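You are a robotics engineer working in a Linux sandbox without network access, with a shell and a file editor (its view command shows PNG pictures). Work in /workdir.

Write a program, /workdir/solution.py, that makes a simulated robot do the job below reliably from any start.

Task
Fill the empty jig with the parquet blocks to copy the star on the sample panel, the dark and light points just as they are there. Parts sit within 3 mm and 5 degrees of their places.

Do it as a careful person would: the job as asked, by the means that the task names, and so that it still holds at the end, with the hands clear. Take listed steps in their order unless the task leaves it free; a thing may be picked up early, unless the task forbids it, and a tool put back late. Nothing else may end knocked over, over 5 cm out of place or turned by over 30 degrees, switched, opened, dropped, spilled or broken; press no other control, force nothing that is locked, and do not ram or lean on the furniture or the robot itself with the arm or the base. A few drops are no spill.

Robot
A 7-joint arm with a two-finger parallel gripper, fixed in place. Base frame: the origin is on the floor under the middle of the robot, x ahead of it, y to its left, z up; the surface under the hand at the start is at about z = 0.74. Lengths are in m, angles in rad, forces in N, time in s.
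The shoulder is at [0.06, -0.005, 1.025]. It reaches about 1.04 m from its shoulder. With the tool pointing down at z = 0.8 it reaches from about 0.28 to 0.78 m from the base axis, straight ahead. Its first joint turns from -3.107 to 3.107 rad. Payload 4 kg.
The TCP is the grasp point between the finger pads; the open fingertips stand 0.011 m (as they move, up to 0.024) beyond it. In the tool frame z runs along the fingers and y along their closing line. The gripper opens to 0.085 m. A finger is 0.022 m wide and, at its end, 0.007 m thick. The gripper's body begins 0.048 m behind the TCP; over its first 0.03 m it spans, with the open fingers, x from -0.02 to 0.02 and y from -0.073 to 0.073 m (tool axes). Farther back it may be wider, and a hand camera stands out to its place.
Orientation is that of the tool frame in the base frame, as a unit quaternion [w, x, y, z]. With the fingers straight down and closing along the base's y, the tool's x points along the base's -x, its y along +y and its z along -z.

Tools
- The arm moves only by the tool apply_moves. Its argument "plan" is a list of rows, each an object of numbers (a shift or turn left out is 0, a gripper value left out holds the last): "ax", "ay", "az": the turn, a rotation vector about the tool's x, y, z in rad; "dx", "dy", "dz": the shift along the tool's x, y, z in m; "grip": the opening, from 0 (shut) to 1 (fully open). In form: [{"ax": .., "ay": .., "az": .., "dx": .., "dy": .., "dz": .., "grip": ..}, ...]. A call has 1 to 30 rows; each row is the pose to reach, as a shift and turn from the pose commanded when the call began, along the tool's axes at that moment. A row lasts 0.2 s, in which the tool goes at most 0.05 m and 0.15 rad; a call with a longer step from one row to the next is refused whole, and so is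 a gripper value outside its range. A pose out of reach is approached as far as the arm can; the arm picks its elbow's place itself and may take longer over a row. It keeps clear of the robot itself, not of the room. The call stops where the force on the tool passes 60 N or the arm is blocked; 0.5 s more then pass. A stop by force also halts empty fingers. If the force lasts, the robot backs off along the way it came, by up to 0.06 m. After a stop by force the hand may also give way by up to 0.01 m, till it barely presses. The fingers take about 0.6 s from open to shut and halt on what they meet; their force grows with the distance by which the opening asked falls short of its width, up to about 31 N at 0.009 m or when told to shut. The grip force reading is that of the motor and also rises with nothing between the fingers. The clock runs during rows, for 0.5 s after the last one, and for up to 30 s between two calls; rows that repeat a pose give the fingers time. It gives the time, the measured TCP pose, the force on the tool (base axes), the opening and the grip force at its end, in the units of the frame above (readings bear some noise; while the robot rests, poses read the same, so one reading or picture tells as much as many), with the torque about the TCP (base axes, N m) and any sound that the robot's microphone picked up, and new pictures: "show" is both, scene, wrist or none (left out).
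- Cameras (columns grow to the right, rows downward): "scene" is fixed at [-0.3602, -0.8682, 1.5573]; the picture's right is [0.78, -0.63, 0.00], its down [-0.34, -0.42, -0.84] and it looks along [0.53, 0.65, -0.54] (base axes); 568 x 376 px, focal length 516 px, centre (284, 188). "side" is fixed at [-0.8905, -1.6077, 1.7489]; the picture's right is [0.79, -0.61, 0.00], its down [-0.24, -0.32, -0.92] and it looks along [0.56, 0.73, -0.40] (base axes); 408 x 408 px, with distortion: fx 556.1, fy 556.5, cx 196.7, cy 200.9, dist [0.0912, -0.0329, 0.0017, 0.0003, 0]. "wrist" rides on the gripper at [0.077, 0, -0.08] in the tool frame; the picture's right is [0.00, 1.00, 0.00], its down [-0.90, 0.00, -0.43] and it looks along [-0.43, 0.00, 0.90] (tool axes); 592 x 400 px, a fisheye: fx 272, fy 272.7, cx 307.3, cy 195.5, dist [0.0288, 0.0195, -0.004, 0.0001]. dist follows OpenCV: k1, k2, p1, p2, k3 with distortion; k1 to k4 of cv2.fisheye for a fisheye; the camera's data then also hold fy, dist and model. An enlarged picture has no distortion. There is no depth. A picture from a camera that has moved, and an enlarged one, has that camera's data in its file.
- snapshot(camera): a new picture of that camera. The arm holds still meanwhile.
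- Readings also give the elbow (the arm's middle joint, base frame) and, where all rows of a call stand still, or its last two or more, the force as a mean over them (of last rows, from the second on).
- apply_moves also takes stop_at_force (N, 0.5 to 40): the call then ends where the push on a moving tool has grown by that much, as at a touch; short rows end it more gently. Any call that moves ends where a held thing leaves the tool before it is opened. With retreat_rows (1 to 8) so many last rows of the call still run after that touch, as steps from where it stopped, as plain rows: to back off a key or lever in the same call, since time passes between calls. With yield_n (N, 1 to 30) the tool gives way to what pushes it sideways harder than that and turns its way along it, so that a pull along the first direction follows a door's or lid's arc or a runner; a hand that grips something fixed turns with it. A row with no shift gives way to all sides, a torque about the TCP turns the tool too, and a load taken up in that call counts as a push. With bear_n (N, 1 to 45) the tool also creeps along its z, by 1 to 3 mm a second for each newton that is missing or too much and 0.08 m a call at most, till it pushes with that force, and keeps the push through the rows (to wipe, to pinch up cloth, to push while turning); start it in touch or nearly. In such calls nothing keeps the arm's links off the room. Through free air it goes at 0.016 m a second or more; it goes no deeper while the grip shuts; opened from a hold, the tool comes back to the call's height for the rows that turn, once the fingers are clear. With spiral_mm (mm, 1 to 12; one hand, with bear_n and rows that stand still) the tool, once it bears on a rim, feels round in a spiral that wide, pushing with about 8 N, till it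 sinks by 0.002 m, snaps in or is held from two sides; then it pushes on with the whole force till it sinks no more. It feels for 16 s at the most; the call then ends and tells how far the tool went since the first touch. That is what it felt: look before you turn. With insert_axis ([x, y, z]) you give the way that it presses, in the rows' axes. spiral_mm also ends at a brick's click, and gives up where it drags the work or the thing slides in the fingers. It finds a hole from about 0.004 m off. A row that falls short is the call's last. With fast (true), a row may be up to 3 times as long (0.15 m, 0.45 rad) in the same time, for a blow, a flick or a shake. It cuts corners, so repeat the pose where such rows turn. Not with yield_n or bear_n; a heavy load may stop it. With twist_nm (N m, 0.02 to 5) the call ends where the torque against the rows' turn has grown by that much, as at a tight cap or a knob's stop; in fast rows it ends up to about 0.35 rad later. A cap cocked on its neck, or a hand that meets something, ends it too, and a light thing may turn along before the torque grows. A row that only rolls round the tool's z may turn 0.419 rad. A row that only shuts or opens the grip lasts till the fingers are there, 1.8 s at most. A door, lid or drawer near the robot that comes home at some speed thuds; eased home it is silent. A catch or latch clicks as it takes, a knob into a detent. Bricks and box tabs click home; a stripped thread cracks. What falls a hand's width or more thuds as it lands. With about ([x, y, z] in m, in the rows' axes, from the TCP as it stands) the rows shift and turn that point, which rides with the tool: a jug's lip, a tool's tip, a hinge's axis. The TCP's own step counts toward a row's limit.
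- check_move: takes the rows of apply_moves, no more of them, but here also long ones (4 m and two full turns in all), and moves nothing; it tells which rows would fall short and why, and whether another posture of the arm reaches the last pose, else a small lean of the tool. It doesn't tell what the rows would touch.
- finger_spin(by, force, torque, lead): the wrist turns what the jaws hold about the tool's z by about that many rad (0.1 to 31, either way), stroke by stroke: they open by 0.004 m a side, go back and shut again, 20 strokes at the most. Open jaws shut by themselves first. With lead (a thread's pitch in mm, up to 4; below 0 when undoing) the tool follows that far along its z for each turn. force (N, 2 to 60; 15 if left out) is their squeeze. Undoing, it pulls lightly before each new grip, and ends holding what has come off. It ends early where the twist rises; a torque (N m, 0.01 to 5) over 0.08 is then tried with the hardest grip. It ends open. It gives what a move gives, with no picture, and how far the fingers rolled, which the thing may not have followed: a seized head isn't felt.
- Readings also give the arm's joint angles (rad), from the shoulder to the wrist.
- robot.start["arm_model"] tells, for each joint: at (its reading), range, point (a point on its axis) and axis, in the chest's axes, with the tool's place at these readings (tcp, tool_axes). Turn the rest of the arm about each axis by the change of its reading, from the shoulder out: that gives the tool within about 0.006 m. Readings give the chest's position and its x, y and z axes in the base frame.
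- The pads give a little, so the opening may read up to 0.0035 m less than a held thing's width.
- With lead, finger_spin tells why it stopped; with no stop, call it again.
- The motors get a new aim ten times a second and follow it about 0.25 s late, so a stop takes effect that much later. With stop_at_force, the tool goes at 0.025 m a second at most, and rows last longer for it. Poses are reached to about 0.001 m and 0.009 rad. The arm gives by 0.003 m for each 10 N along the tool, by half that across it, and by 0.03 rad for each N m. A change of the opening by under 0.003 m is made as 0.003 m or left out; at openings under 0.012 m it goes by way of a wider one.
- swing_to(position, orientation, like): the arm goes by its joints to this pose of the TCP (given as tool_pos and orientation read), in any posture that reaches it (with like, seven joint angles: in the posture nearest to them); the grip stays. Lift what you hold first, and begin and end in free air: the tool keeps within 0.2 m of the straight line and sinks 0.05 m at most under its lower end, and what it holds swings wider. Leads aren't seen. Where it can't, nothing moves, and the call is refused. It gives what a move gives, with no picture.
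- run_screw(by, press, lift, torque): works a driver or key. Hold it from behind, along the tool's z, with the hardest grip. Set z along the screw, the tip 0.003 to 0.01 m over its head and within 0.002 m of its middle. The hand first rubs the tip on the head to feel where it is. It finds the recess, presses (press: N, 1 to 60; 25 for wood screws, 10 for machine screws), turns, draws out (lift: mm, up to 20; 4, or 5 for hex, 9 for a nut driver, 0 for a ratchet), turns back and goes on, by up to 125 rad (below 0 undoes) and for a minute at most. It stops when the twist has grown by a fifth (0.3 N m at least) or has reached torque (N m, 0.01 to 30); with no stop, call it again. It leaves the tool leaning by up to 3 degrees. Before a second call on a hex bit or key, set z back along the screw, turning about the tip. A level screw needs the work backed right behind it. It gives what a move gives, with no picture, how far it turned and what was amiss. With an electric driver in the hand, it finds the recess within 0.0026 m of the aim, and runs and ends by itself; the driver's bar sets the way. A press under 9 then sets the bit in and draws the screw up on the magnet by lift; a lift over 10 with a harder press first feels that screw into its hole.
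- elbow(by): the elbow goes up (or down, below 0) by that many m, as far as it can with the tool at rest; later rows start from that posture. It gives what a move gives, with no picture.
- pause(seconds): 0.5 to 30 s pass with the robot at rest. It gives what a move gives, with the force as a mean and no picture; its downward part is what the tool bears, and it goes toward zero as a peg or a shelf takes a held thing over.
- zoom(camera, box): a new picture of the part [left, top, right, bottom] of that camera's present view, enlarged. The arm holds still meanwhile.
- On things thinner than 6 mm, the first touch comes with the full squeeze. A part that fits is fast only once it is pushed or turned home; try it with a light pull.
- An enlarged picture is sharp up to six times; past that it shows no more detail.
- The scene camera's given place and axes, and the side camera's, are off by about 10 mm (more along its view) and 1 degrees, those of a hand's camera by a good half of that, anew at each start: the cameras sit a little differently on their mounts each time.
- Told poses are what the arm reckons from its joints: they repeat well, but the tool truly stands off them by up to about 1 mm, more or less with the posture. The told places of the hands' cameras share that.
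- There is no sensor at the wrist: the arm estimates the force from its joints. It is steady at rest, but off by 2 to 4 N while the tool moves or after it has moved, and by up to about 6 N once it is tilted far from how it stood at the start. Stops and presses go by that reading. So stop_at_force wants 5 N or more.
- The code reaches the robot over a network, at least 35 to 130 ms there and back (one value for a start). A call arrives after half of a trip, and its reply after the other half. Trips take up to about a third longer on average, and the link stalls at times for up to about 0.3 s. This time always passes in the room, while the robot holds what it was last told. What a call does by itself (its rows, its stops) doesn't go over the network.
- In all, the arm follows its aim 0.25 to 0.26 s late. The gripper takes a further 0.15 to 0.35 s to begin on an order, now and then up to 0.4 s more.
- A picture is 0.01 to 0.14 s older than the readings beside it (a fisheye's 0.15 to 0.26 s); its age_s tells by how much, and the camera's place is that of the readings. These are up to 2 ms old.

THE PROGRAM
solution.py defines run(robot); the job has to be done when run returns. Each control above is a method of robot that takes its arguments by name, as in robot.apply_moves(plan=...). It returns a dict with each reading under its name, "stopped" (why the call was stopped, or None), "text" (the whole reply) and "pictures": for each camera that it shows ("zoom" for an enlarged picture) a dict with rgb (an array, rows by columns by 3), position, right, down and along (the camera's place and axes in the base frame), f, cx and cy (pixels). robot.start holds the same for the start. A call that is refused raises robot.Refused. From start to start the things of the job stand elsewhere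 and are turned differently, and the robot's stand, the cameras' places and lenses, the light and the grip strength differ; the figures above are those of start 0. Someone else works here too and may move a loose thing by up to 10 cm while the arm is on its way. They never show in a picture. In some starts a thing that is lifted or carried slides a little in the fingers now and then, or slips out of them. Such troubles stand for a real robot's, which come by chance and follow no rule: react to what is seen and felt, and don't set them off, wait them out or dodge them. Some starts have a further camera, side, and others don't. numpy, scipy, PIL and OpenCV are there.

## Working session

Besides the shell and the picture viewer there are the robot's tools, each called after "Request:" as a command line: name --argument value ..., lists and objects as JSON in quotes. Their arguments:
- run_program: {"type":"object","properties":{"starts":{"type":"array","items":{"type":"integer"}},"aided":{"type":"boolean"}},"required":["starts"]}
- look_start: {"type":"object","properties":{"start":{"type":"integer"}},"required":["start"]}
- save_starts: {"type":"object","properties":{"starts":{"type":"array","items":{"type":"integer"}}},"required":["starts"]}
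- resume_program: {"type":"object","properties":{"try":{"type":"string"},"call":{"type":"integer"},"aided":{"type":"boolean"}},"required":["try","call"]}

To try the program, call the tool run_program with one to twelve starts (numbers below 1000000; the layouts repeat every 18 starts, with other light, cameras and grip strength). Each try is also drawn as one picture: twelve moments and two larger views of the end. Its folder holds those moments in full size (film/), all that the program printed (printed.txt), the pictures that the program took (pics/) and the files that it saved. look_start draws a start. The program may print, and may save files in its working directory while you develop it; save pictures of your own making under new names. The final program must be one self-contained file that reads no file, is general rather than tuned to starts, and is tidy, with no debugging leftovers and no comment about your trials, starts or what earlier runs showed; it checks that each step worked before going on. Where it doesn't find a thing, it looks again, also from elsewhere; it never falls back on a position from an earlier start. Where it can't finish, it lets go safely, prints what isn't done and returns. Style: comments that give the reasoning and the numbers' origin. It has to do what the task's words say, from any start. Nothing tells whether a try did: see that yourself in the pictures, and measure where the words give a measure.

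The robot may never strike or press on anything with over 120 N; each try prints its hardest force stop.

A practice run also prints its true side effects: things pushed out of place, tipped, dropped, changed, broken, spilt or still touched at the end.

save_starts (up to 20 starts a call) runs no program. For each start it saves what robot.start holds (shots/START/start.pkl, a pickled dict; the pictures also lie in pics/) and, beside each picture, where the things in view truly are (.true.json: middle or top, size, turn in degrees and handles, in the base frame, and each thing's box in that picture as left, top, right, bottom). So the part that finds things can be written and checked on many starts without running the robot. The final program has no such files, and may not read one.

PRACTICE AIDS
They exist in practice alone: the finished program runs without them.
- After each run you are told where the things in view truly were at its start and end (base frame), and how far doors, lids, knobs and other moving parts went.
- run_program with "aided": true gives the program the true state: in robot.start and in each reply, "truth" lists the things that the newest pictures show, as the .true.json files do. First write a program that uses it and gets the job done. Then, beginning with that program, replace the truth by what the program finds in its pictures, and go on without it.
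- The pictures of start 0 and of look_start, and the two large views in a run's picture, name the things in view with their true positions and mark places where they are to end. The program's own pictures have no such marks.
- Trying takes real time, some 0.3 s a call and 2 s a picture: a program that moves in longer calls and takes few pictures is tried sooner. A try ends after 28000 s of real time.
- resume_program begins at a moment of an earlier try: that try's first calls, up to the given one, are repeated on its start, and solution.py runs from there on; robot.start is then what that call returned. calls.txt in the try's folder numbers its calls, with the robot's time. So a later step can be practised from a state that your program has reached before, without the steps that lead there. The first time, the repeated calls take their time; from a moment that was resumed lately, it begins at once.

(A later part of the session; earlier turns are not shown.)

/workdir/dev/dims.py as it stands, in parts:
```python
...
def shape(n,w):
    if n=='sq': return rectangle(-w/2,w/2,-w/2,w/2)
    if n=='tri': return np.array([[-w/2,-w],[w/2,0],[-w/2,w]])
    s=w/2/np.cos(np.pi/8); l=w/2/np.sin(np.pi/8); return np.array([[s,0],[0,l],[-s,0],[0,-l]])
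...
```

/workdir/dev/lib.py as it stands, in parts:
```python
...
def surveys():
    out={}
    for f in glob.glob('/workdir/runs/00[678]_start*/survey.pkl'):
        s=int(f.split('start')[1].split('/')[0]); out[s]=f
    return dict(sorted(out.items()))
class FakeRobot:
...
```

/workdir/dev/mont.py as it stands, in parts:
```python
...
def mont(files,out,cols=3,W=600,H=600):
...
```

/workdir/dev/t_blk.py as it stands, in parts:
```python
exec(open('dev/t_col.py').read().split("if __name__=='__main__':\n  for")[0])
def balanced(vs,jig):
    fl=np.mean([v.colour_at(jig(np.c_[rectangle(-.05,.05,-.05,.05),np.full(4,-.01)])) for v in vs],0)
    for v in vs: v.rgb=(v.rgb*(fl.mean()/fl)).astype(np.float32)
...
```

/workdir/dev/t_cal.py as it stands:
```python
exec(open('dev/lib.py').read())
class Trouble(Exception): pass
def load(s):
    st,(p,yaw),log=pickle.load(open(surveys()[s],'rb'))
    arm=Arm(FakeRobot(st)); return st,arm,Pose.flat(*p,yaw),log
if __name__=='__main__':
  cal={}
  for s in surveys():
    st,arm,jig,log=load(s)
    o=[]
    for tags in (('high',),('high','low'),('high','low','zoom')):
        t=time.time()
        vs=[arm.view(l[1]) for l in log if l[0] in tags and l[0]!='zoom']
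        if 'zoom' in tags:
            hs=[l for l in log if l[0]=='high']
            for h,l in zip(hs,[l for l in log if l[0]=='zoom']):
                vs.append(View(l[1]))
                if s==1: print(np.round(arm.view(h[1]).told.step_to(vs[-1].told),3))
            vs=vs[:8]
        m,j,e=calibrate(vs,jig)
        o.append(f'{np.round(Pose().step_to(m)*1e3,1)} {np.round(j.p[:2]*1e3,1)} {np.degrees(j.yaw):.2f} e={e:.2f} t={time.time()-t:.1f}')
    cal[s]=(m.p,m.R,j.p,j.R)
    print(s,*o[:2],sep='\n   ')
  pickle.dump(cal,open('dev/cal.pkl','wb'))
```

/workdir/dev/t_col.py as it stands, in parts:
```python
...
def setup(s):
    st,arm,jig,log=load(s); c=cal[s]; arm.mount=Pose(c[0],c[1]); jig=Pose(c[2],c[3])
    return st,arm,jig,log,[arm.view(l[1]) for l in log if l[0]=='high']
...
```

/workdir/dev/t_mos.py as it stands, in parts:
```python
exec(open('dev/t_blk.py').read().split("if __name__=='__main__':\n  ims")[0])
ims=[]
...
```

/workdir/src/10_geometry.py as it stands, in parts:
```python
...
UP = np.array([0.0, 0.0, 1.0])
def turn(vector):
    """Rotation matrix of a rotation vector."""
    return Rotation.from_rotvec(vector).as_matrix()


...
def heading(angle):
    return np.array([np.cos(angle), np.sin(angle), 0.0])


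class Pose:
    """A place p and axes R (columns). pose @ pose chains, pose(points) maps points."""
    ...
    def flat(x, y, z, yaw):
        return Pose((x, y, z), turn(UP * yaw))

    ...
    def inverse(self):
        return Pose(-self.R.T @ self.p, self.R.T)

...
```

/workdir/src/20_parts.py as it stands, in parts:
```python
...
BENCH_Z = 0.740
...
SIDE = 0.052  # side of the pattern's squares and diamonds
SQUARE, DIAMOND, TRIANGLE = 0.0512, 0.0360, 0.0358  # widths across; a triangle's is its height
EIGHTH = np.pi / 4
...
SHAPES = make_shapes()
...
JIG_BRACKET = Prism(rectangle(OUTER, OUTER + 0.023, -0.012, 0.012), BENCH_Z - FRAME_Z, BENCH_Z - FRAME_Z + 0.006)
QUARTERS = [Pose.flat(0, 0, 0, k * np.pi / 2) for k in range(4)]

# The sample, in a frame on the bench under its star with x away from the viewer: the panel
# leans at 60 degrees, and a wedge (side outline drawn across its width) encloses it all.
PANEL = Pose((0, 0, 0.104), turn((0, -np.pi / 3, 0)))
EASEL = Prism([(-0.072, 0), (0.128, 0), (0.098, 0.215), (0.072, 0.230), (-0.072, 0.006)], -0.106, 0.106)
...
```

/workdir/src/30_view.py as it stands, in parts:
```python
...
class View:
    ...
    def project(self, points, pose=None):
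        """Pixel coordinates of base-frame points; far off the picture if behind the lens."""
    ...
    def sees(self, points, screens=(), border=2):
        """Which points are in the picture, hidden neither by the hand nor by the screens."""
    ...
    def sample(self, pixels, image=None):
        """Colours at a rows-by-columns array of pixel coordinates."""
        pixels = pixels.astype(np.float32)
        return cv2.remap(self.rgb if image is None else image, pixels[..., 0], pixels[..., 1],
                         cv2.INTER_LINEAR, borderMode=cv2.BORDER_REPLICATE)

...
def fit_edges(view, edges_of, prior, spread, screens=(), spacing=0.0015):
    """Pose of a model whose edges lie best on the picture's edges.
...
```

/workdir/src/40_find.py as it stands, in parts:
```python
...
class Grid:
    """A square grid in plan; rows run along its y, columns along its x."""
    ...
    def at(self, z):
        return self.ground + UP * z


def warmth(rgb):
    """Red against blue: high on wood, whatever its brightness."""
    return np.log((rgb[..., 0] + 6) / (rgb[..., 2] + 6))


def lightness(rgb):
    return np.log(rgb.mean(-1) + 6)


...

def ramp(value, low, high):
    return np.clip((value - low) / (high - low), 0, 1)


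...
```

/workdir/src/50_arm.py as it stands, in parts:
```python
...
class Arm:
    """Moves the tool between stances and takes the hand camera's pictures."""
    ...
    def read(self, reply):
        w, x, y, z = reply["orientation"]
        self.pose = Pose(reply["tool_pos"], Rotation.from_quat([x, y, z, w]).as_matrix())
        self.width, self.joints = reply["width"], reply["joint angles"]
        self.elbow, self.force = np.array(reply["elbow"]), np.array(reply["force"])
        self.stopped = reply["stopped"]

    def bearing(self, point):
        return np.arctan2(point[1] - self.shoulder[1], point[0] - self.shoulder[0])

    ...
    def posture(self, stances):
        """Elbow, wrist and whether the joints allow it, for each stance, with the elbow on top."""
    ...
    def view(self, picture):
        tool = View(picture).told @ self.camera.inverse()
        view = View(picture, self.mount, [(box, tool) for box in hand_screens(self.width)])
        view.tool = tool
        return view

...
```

View /workdir/view/m.png

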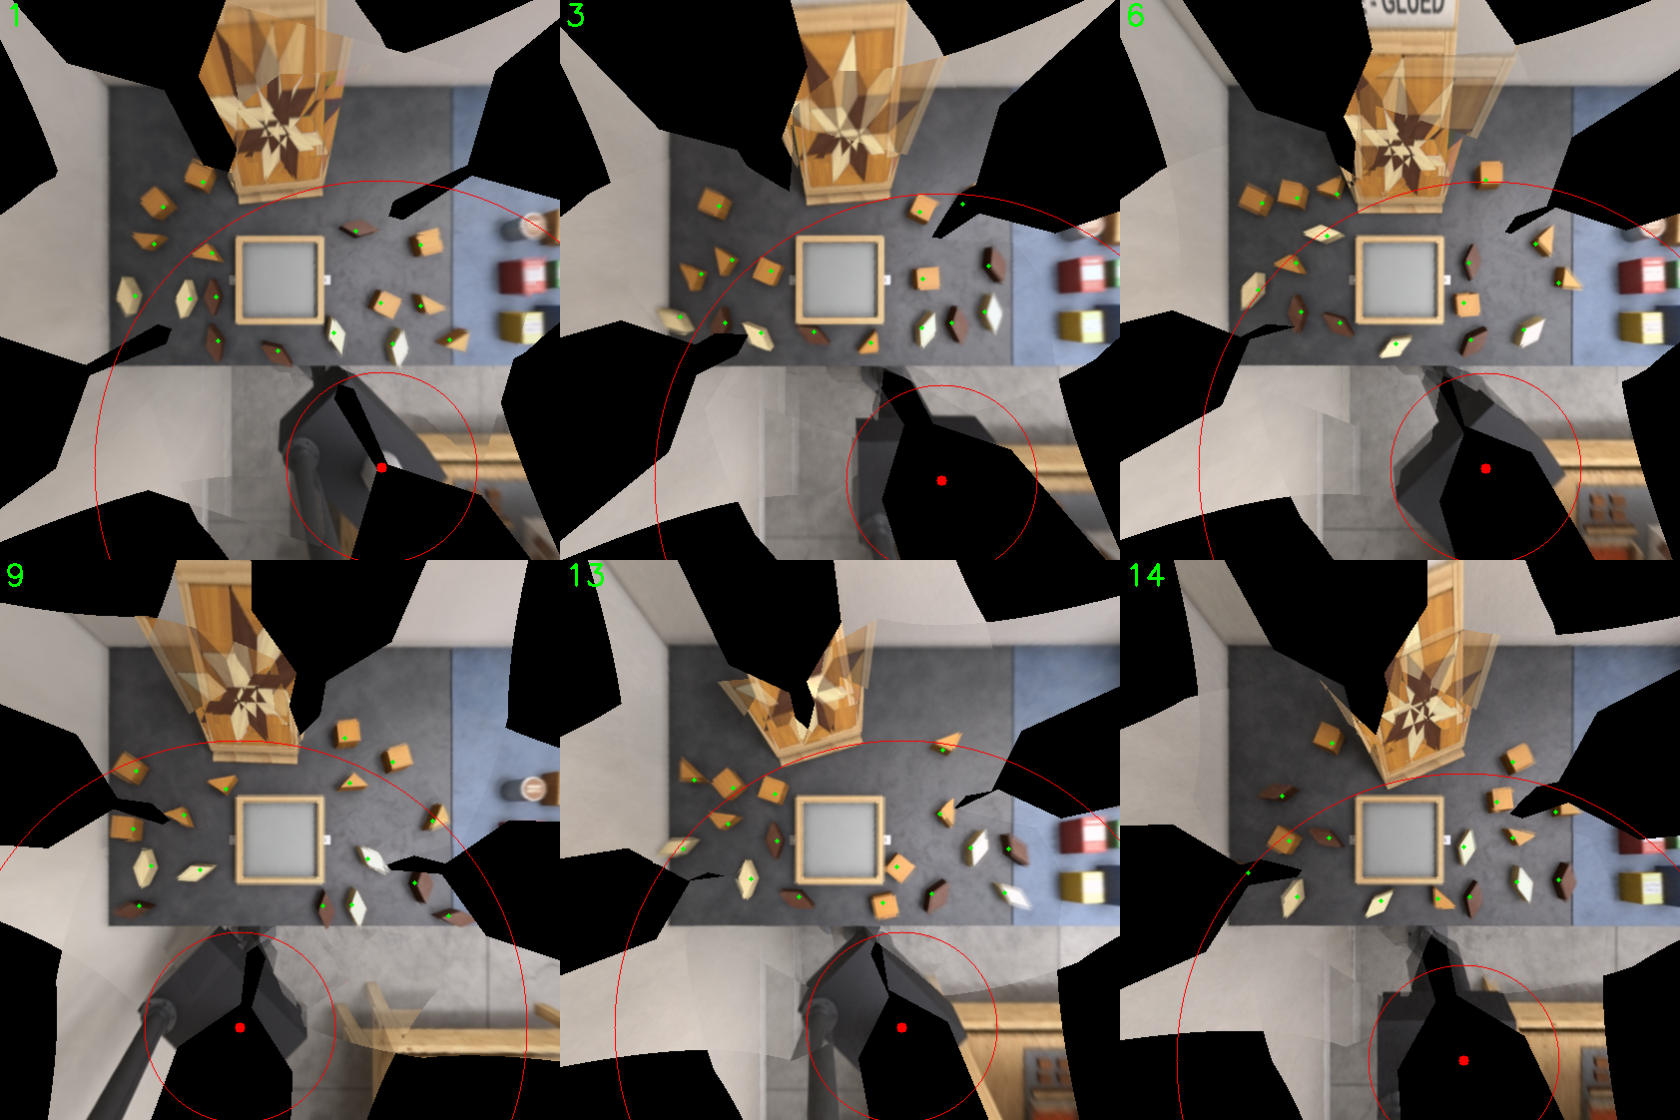

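```bash
cd /workdir && python3 - <<'EOF'
exec(open('dev/lib.py').read())
ims=[]
for s in (8,9,1):
    d=pickle.load(open(f'shots/{s}/start.pkl','rb'))
    ims.append(np.ascontiguousarray(d['pictures']['scene']['rgb'][:,:,::-1]))
st,(p,yaw),log=pickle.load(open(surveys()[26],'rb'))
ims+=[np.ascontiguousarray(log[i][1]['rgb'][:,:,::-1]) for i in (0,2,6)]
mont(ims,'view/m.png',3,600,400)
EOF
```

```text
(no output)
```

View /workdir/view/m.png

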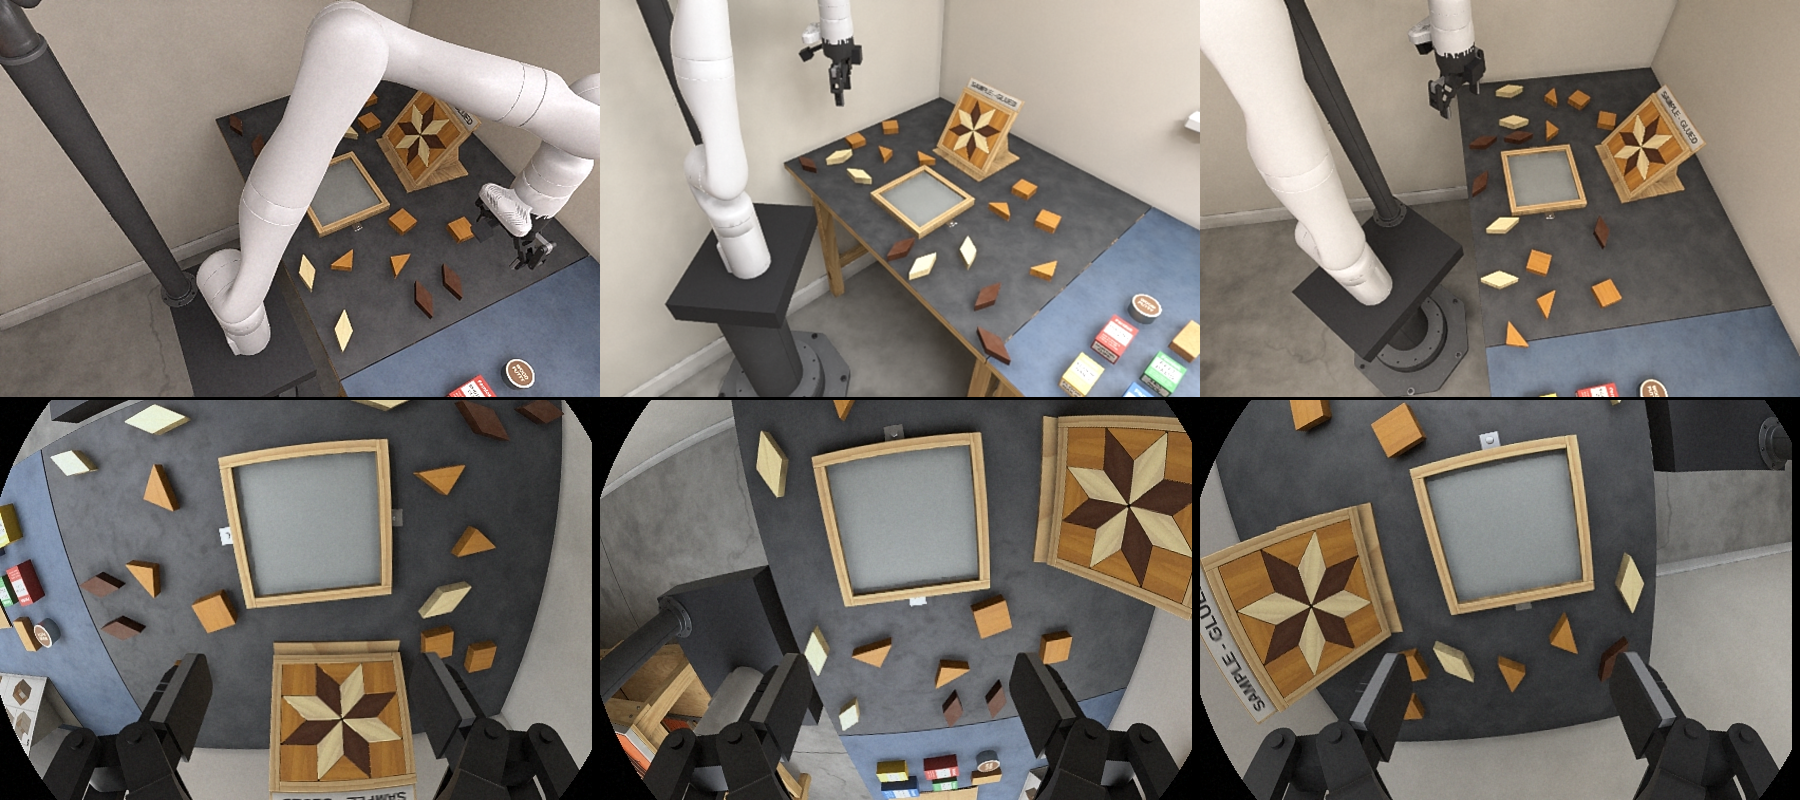

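```bash
cd /workdir && cat > /tmp/a.py <<'EOF'
exec(open('dev/t_blk.py').read().split("if __name__=='__main__':\n  ims")[0])
ims=[]
for s in (9,18):
    st,arm,jig,log,vs=setup(s); vs=[arm.view(l[1]) for l in log if l[0]!='zoom']
    g=Grid((0.1,0.05),0.3,0.002); P=g.at(BENCH_Z)
    sc=[v.sees(P)[:, :200].mean() for v in vs]
    for i in np.argsort(sc)[::-1][:4]:
        v=vs[i]; im=np.where(v.sees(P)[...,None],v.sample(v.project(P))*1.8,0).clip(0,255).astype(np.uint8)[:,:,::-1].copy()
        for k in range(0,301,50): im[k,::4]=(0,255,0); im[::4,k]=(0,255,0)
        cv2.putText(im,str(v.pose.p.round(2)),(5,15),0,0.5,(0,255,255)); ims.append(im)
mont(ims,'view/m.png',4,400,400)
EOF
python3 /tmp/a.py
```

```text
(no output)
```

View /workdir/view/m.png

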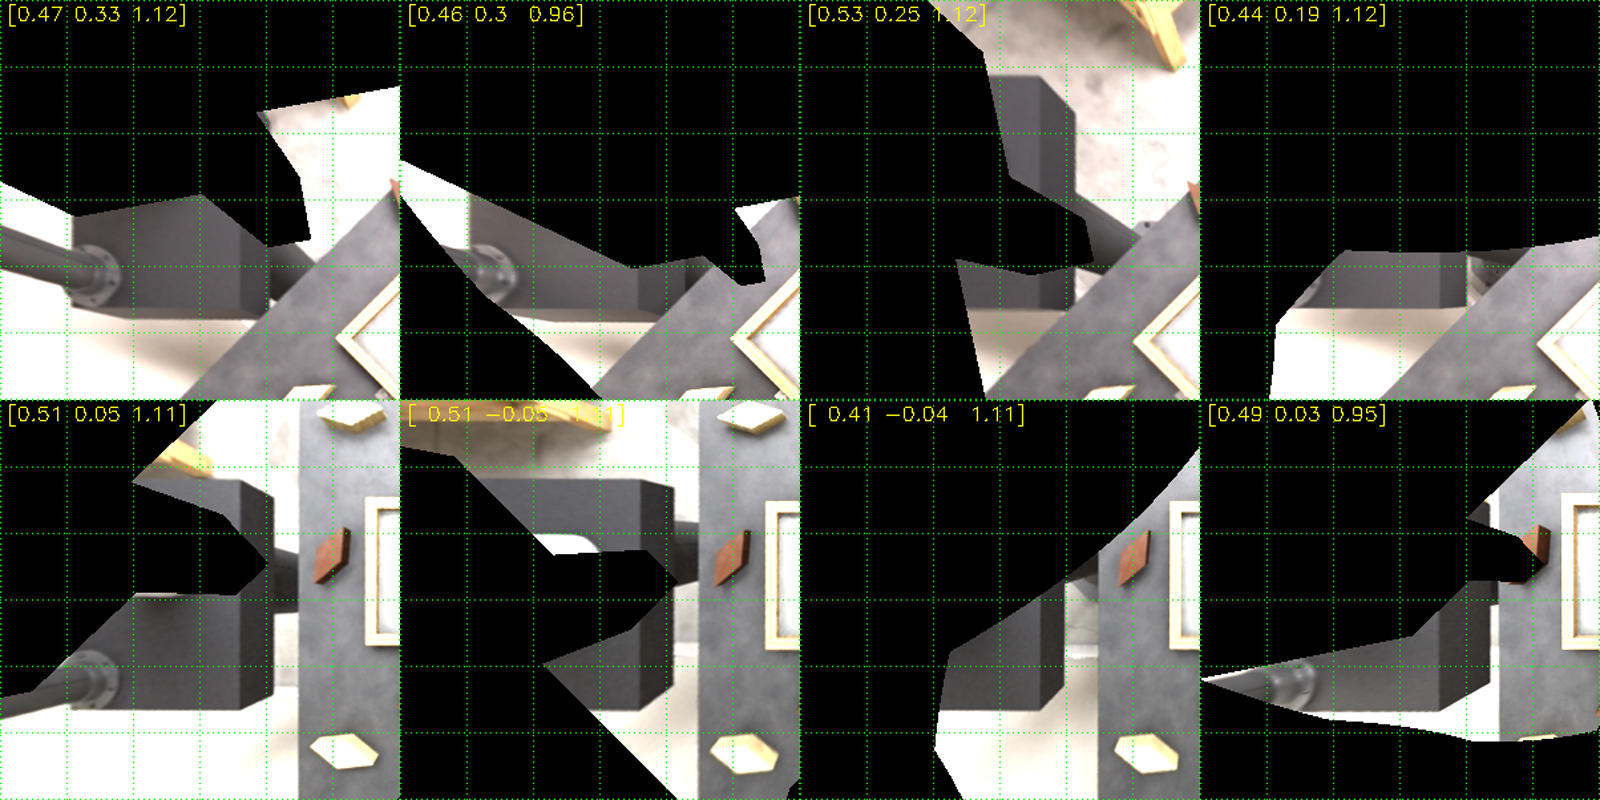

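```bash
cd /workdir && python3 - <<'EOF'
s=open('src/20_parts.py').read()
s=s.replace('''# The sample, in a frame''','''

def star_places(size, wall):
    """(kind, pose) of the sixteen parts, with the diamonds' middles `size` from the centre."""
    places = [("square", Pose.flat(wall - SQUARE / 2, wall - SQUARE / 2, 0, 0)),
              ("triangle", Pose.flat(wall - TRIANGLE / 2, 0, 0, 0))]
    places += [("dark", Pose.flat(*size * heading(yaw), yaw)) for yaw in (EIGHTH / 2, 3 * EIGHTH / 2)]
    return [(kind, quarter @ pose) for kind, pose in places for quarter in QUARTERS]


PATTERN = star_places(SIDE * np.cos(EIGHTH / 2), SIDE * (1 + np.sqrt(0.5)) - 0.0004)

# The sample, in a frame''').replace("for k in range(4)]\n\n\n\ndef","for k in range(4)]\n\n\ndef")
open('src/20_parts.py','w').write(s)
s=open('src/40_find.py').read()
s=s.replace('''def ramp(value''','''def star_edges(eye, pixel):
    tops = [pose(SHAPES[kind].prism.top * SIDE * np.sin(EIGHTH) / DIAMOND) for kind, pose in PATTERN if kind == "dark"]
    return [(a, b) for top in tops for a, b in zip(top, np.roll(top, -1, 0)) if np.linalg.norm(b - a) > 0.01]


def find_easel(views, jig):
    """Rough pose of the sample's easel: where a star of paler and darker wood lies in oak."""
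    grid = Grid(jig.p, 0.5, 0.006)
    spots = PANEL(np.array([pose([along, 0, 0]) for kind, pose in PATTERN
                            for along in ((-0.02, 0.02) if kind == "dark" else (0.0,))]))
    layers = []
    for spot in spots:
        planes = [view.sample(view.project(grid.at(BENCH_Z + spot[2]))) for view in views]
        layers.append(np.array([(warmth(rgb), lightness(rgb)) for rgb in planes], np.float32))
    best = (None, 0.0)
    for yaw in np.radians(np.arange(0, 360, 8)):
        shifts = np.rint(spots @ turn(UP * yaw).T / grid.cell).astype(int)
        warm, light = np.array([np.roll(layer, (-y, -x), (2, 3)) for layer, (x, y, _) in zip(layers, shifts)]).transpose(2, 0, 1, 3, 4)
        oak = warm[:8].mean(0) - warm[:8].std(0) - warm[8:].mean(0)
        inner, outer = light[8::2], light[9::2]
        points = (inner + outer).std(0) / 2 - np.abs(inner - outer).mean(0)
        score = np.minimum(oak, points).clip(0).mean(0)
        index = np.unravel_index(score.argmax(), score.shape)
        if score[index] > best[1]:
            best = (Pose.flat(*grid.at(BENCH_Z)[index], yaw), float(score[index]))
    return best


def find_bench(views, jig):
    """How far the grey mat reaches from the jig's middle along each of the jig's four axes."""
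    grid = Grid(jig.p, 0.7, 0.004, jig.yaw)
    points = grid.at(BENCH_Z)
    steps, counts = 0.0, 0.0
    for view in views:
        rgb, seen = view.sample(view.project(points)), view.sees(points)
        usable = (seen & (warmth(rgb) < 0.2)).astype(np.float32)  # wood is not the bench's end
        light, usable = (np.array([np.rot90(image, k) for k in range(4)]) for image in (lightness(rgb), usable))
        both = usable[..., 4:] * usable[..., :-4]
        steps = steps + ((light[..., 4:] - light[..., :-4]).clip(-0.1, 0.3) * both).sum(1)
        counts = counts + both.sum(1)
    profile = gaussian_filter1d(steps / (counts + 60), 1.0, axis=1)
    reach = (np.arange(profile.shape[1]) + 2 - grid.middle) * grid.cell
    return reach, profile


def ramp(value''')
open('src/40_find.py','w').write(s)
EOF
cat > dev/t_eas.py <<'EOF'
exec(open('dev/t_blk.py').read().split("if __name__=='__main__':\n  ims")[0])
for s in surveys():
    st,arm,jig,log,vs=setup(s); balanced(vs,jig)
    if s%18==6: jig=jig@QUARTERS[3]
    t=time.time(); e,sc=find_easel(vs,jig); t=time.time()-t
    o=[]
    for v in vs:
        if v.sees((e@PANEL)(np.array([p.p for k,p in PATTERN]))).mean()>0.7:
            p,q=fit_edges(v,star_edges,e@PANEL,(0.012,0.012,0.012,0.1,0.02,0.06),spacing=0.003)
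            r=jig.inverse()@p@PANEL.inverse(); o.append(f'{r.p.round(3)} {np.degrees(r.yaw):.0f} q{q:.2f}')
    r=jig.inverse()@e
    reach,prof=find_bench(vs,jig); prof[:,reach<0.13]=0
    ends=[]
    for pr in prof:
        i=pr.argmax(); z=pr.copy(); z[max(0,i-7):i+8]=0; ends.append(f'{reach[i]:.3f}({pr[i]:.2f}/{z.max():.2f})')
    print(s,r.p[:2].round(3),round(np.degrees(r.yaw)),round(sc,2),f't{t:.1f}',*o[:2],'|',*ends)
EOF
python3 dev/t_eas.py
```

```text
1 [0.272 0.001] 3 0.28 t1.3 [ 0.267  0.004 -0.021] 5 q1.00 [ 0.268  0.005 -0.022] 6 q1.00 | 0.488(0.19/0.02) 0.428(0.21/0.07) 0.216(0.17/0.02) 0.436(0.14/0.05)
2 [0.27  0.055] 0 0.08 t1.5 | 0.488(0.20/0.02) 0.432(0.20/0.04) 0.216(0.18/0.08) 0.436(0.13/0.03)
3 [ 0.264 -0.014] 8 0.39 t1.5 [ 0.263 -0.015 -0.022] 5 q1.00 [ 0.264 -0.016 -0.023] 4 q1.00 | 0.484(0.15/0.01) 0.428(0.20/0.05) 0.216(0.14/0.04) 0.436(0.12/0.04)
4 [0.294 0.004] 17 0.22 t1.5 [ 0.284  0.008 -0.021] 19 q1.00 [ 0.286  0.007 -0.022] 18 q1.00 | 0.488(0.17/0.02) 0.432(0.21/0.05) 0.216(0.19/0.07) 0.436(0.14/0.04)
5 [0.252 0.007] 8 0.14 t1.4 [ 0.251  0.001 -0.021] 3 q1.00 | 0.488(0.19/0.02) 0.432(0.17/0.06) 0.216(0.16/0.05) 0.436(0.13/0.03)
6 [ 0.238 -0.001] -3 0.28 t1.4 [ 0.235 -0.001 -0.021] -1 q1.00 [ 0.234  0.    -0.021] 0 q1.00 | 0.488(0.16/0.02) 0.432(0.20/0.05) 0.216(0.17/0.04) 0.436(0.13/0.04)
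7 [ 0.267 -0.021] 27 0.12 t1.2 [ 0.266 -0.017 -0.021] 20 q1.00 [ 0.267 -0.017 -0.022] 21 q1.00 | 0.488(0.22/0.02) 0.432(0.19/0.05) 0.216(0.17/0.03) 0.436(0.15/0.04)
9 [0.255 0.058] -5 0.26 t1.1 [ 0.261  0.058 -0.021] -2 q1.00 [ 0.261  0.059 -0.022] -2 q1.00 | 0.484(0.15/0.02) 0.428(0.14/0.06) 0.216(0.16/0.02) 0.436(0.13/0.02)
10 [0.238 0.026] 11 0.08 t1.0 | 0.484(0.20/0.02) 0.428(0.19/0.08) 0.216(0.17/0.02) 0.436(0.15/0.02)
11 [0.251 0.097] 3 0.38 t1.4 [ 0.256  0.098 -0.022] -0 q1.00 [ 0.256  0.099 -0.022] 0 q1.00 | 0.484(0.11/0.01) 0.428(0.14/0.05) 0.216(0.16/0.02) 0.436(0.13/0.02)
12 [ 0.052 -0.324] -136 0.06 t1.0 | 0.488(0.19/0.01) 0.432(0.20/0.05) 0.216(0.18/0.05) 0.436(0.09/0.04)
13 [0.271 0.061] 27 0.05 t1.1 | 0.488(0.21/0.01) 0.428(0.16/0.07) 0.216(0.17/0.02) 0.440(0.11/0.04)
14 [ 0.228 -0.041] 24 0.14 t1.1 [ 0.23  -0.037 -0.021] 24 q1.00 [ 0.23  -0.037 -0.02 ] 24 q1.00 | 0.488(0.21/0.01) 0.432(0.17/0.05) 0.216(0.17/0.04) 0.436(0.13/0.04)
15 [0.228 0.005] 16 0.08 t1.0 [ 0.239  0.007 -0.021] 12 q1.00 | 0.488(0.21/0.02) 0.444(0.18/0.05) 0.216(0.17/0.08) 0.424(0.12/0.05)
16 [ 0.27  -0.036] -8 0.4 t1.3 [ 0.27  -0.035 -0.022] -13 q1.00 [ 0.27  -0.035 -0.022] -13 q1.00 | 0.484(0.13/0.02) 0.428(0.21/0.06) 0.216(0.17/0.05) 0.436(0.14/0.04)
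17 [ 0.254 -0.103] 27 0.05 t0.9 | 0.488(0.19/0.02) 0.428(0.16/0.04) 0.216(0.17/0.03) 0.436(0.14/0.03)
18 [0.24  0.024] -8 0.06 t0.9 | 0.488(0.21/0.02) 0.432(0.17/0.08) 0.216(0.18/0.07) 0.436(0.13/0.05)
20 [0.288 0.049] 48 0.05 t0.9 | 0.492(0.21/0.02) 0.432(0.18/0.05) 0.216(0.18/0.08) 0.440(0.12/0.03)
26 [0.258 0.013] 0 0.4 t0.9 [ 0.258  0.018 -0.021] -5 q1.00 [ 0.258  0.018 -0.022] -6 q1.00 | 0.484(0.18/0.02) 0.432(0.23/0.07) 0.212(0.11/0.08) 0.436(0.16/0.04)
```

```bash
cd /workdir && python3 - <<'EOF'
exec(open('dev/t_cal.py').read().split("if __name__")[0])
np.set_printoptions(precision=2,suppress=True,linewidth=200)
L=[(s,pickle.load(open(f'shots/{s}/start.pkl','rb'))) for s in range(18)]+[(s,pickle.load(open(surveys()[s],'rb'))[0]) for s in (18,20,26)]
for s,d in L:
    a=Arm(FakeRobot(d)); e,w,ok=a.posture(a.stance)
    print(s,np.array(a.joints),a.stance,round(a.bearing(a.pose.p),2),ok,(a.elbow-e[0]))
m=d['arm_model']; print({k:np.array(v).round(3).tolist() for k,v in m.items() if k in('range','axis','at')}); print(a.upper,a.fore,a.hand)
EOF
```

```text
0 [ 0.01  0.24  0.5   1.58 -0.12  1.35 -2.64] [ 0.44 -0.15  1.05 -3.14  0.    0.  ] -0.38 [ True] [ 0.01  0.03 -0.  ]
1 [ 1.55  0.15 -0.01  1.61  0.    1.38  1.58] [ 0.06  0.37  1.07  3.14  0.   -0.  ] 1.56 [ True] [ 0.01  0.   -0.  ]
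2 [ 2.06 -0.81  1.36  1.6   0.8   1.7   2.48] [ 0.45 -0.07  1.05  3.14  0.   -0.  ] -0.17 [False] [ 0.06 -0.25 -0.12]
3 [ 0.27  0.47 -0.41  1.23  0.18  1.48  2.48] [0.49 0.24 1.06 3.14 0.   0.  ] 0.52 [ True] [ 0.03 -0.04 -0.  ]
4 [-0.59  0.43 -1.12  1.57  0.39  1.39  2.58] [ 0.45  0.07  1.05  3.14  0.   -0.  ] 0.17 [False] [ 0.04 -0.12 -0.03]
5 [ 0.02  0.49  0.69  1.37 -0.31  1.39 -2.47] [ 0.51 -0.19  1.03 -3.14  0.   -0.  ] -0.4 [ True] [ 0.04  0.07 -0.01]
6 [ 0.31  0.51  0.78  1.41 -0.36  1.37 -2.67] [ 0.54 -0.08  1.02 -3.14  0.   -0.  ] -0.16 [False] [ 0.02  0.09 -0.02]
7 [ 0.26  0.27 -0.45  1.44  0.12  1.46  2.43] [0.4  0.23 1.09 3.14 0.   0.  ] 0.6 [ True] [ 0.03 -0.03 -0.  ]
8 [ 0.21  0.52  0.76  1.42 -0.36  1.35 -2.57] [ 0.53 -0.12  1.01 -3.15  0.   -0.  ] -0.26 [False] [ 0.03  0.08 -0.01]
9 [ 1.05  0.21 -0.01  1.68  0.    1.25  2.08] [ 0.25  0.34  1.03  3.14  0.   -0.  ] 1.06 [ True] [ 0.01 -0.   -0.  ]
10 [ 0.71  0.43 -0.    1.38  0.    1.33  2.43] [ 0.42  0.32  1.02  3.14  0.   -0.  ] 0.72 [ True] [ 0. -0. -0.]
11 [ 0.97  0.26 -0.05  1.6   0.01  1.28  2.11] [ 0.27  0.35  1.03  3.14  0.   -0.  ] 1.02 [ True] [ 0.01 -0.01 -0.  ]
12 [-0.55  0.55 -1.13  1.44  0.5   1.46  2.57] [ 0.5   0.05  1.05  3.14  0.   -0.  ] 0.12 [False] [ 0.04 -0.14 -0.04]
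13 [ 1.22  0.31 -0.01  1.46  0.    1.37  1.92] [ 0.21  0.41  1.05  3.14  0.   -0.  ] 1.22 [ True] [ 0.01 -0.    0.  ]
14 [-0.42  0.46  0.43  1.26 -0.19  1.46 -2.32] [ 0.45 -0.31  1.05 -3.14  0.   -0.  ] -0.67 [ True] [ 0.03  0.03 -0.  ]
15 [ 1.14  0.33  0.01  1.58 -0.    1.24  2.01] [ 0.24  0.39  1.01  3.14  0.   -0.  ] 1.13 [ True] [ 0. -0. -0.]
16 [ 0.64  0.45 -0.04  1.26  0.02  1.43  2.46] [ 0.45  0.31  1.05  3.14 -0.    0.  ] 0.67 [ True] [ 0.01 -0.01 -0.  ]
17 [ 0.93  0.28 -0.03  1.52  0.01  1.34  2.18] [ 0.3   0.34  1.05  3.14  0.   -0.  ] 0.95 [ True] [ 0.01 -0.   -0.  ]
18 [ 0.32  0.48 -0.39  1.3   0.18  1.39  2.44] [ 0.48  0.26  1.03  3.14  0.   -0.  ] 0.56 [ True] [ 0.03 -0.04 -0.01]
20 [ 0.35  0.51  0.76  1.42 -0.35  1.35 -2.72] [ 0.54 -0.06  1.01 -3.14 -0.   -0.  ] -0.11 [False] [ 0.02  0.09 -0.01]
26 [ 1.17  0.29 -0.    1.59 -0.    1.27  1.97] [0.22 0.39 1.03 3.14 0.   0.  ] 1.18 [ True] [ 0.01 -0.   -0.  ]
{'at': [1.171, 0.287, -0.004, 1.586, -0.001, 1.267, 1.965], 'range': [[-3.054, 3.054], [-2.199, 2.199], [-3.054, 3.054], [0.035, 2.531], [-3.054, 3.054], [-2.042, 2.042], [-3.054, 3.054]], 'axis': [[0.0, 0.0, 1.0], [-0.921, 0.39, 0.0], [-0.11, -0.261, -0.959], [-0.922, 0.386, 0.001], [-0.368, -0.881, 0.298], [-0.922, 0.386, 0.002], [0.001, -0.002, 1.0]]}
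0.4208087570381586 0.3144191629020089 0.30950171243468105
```

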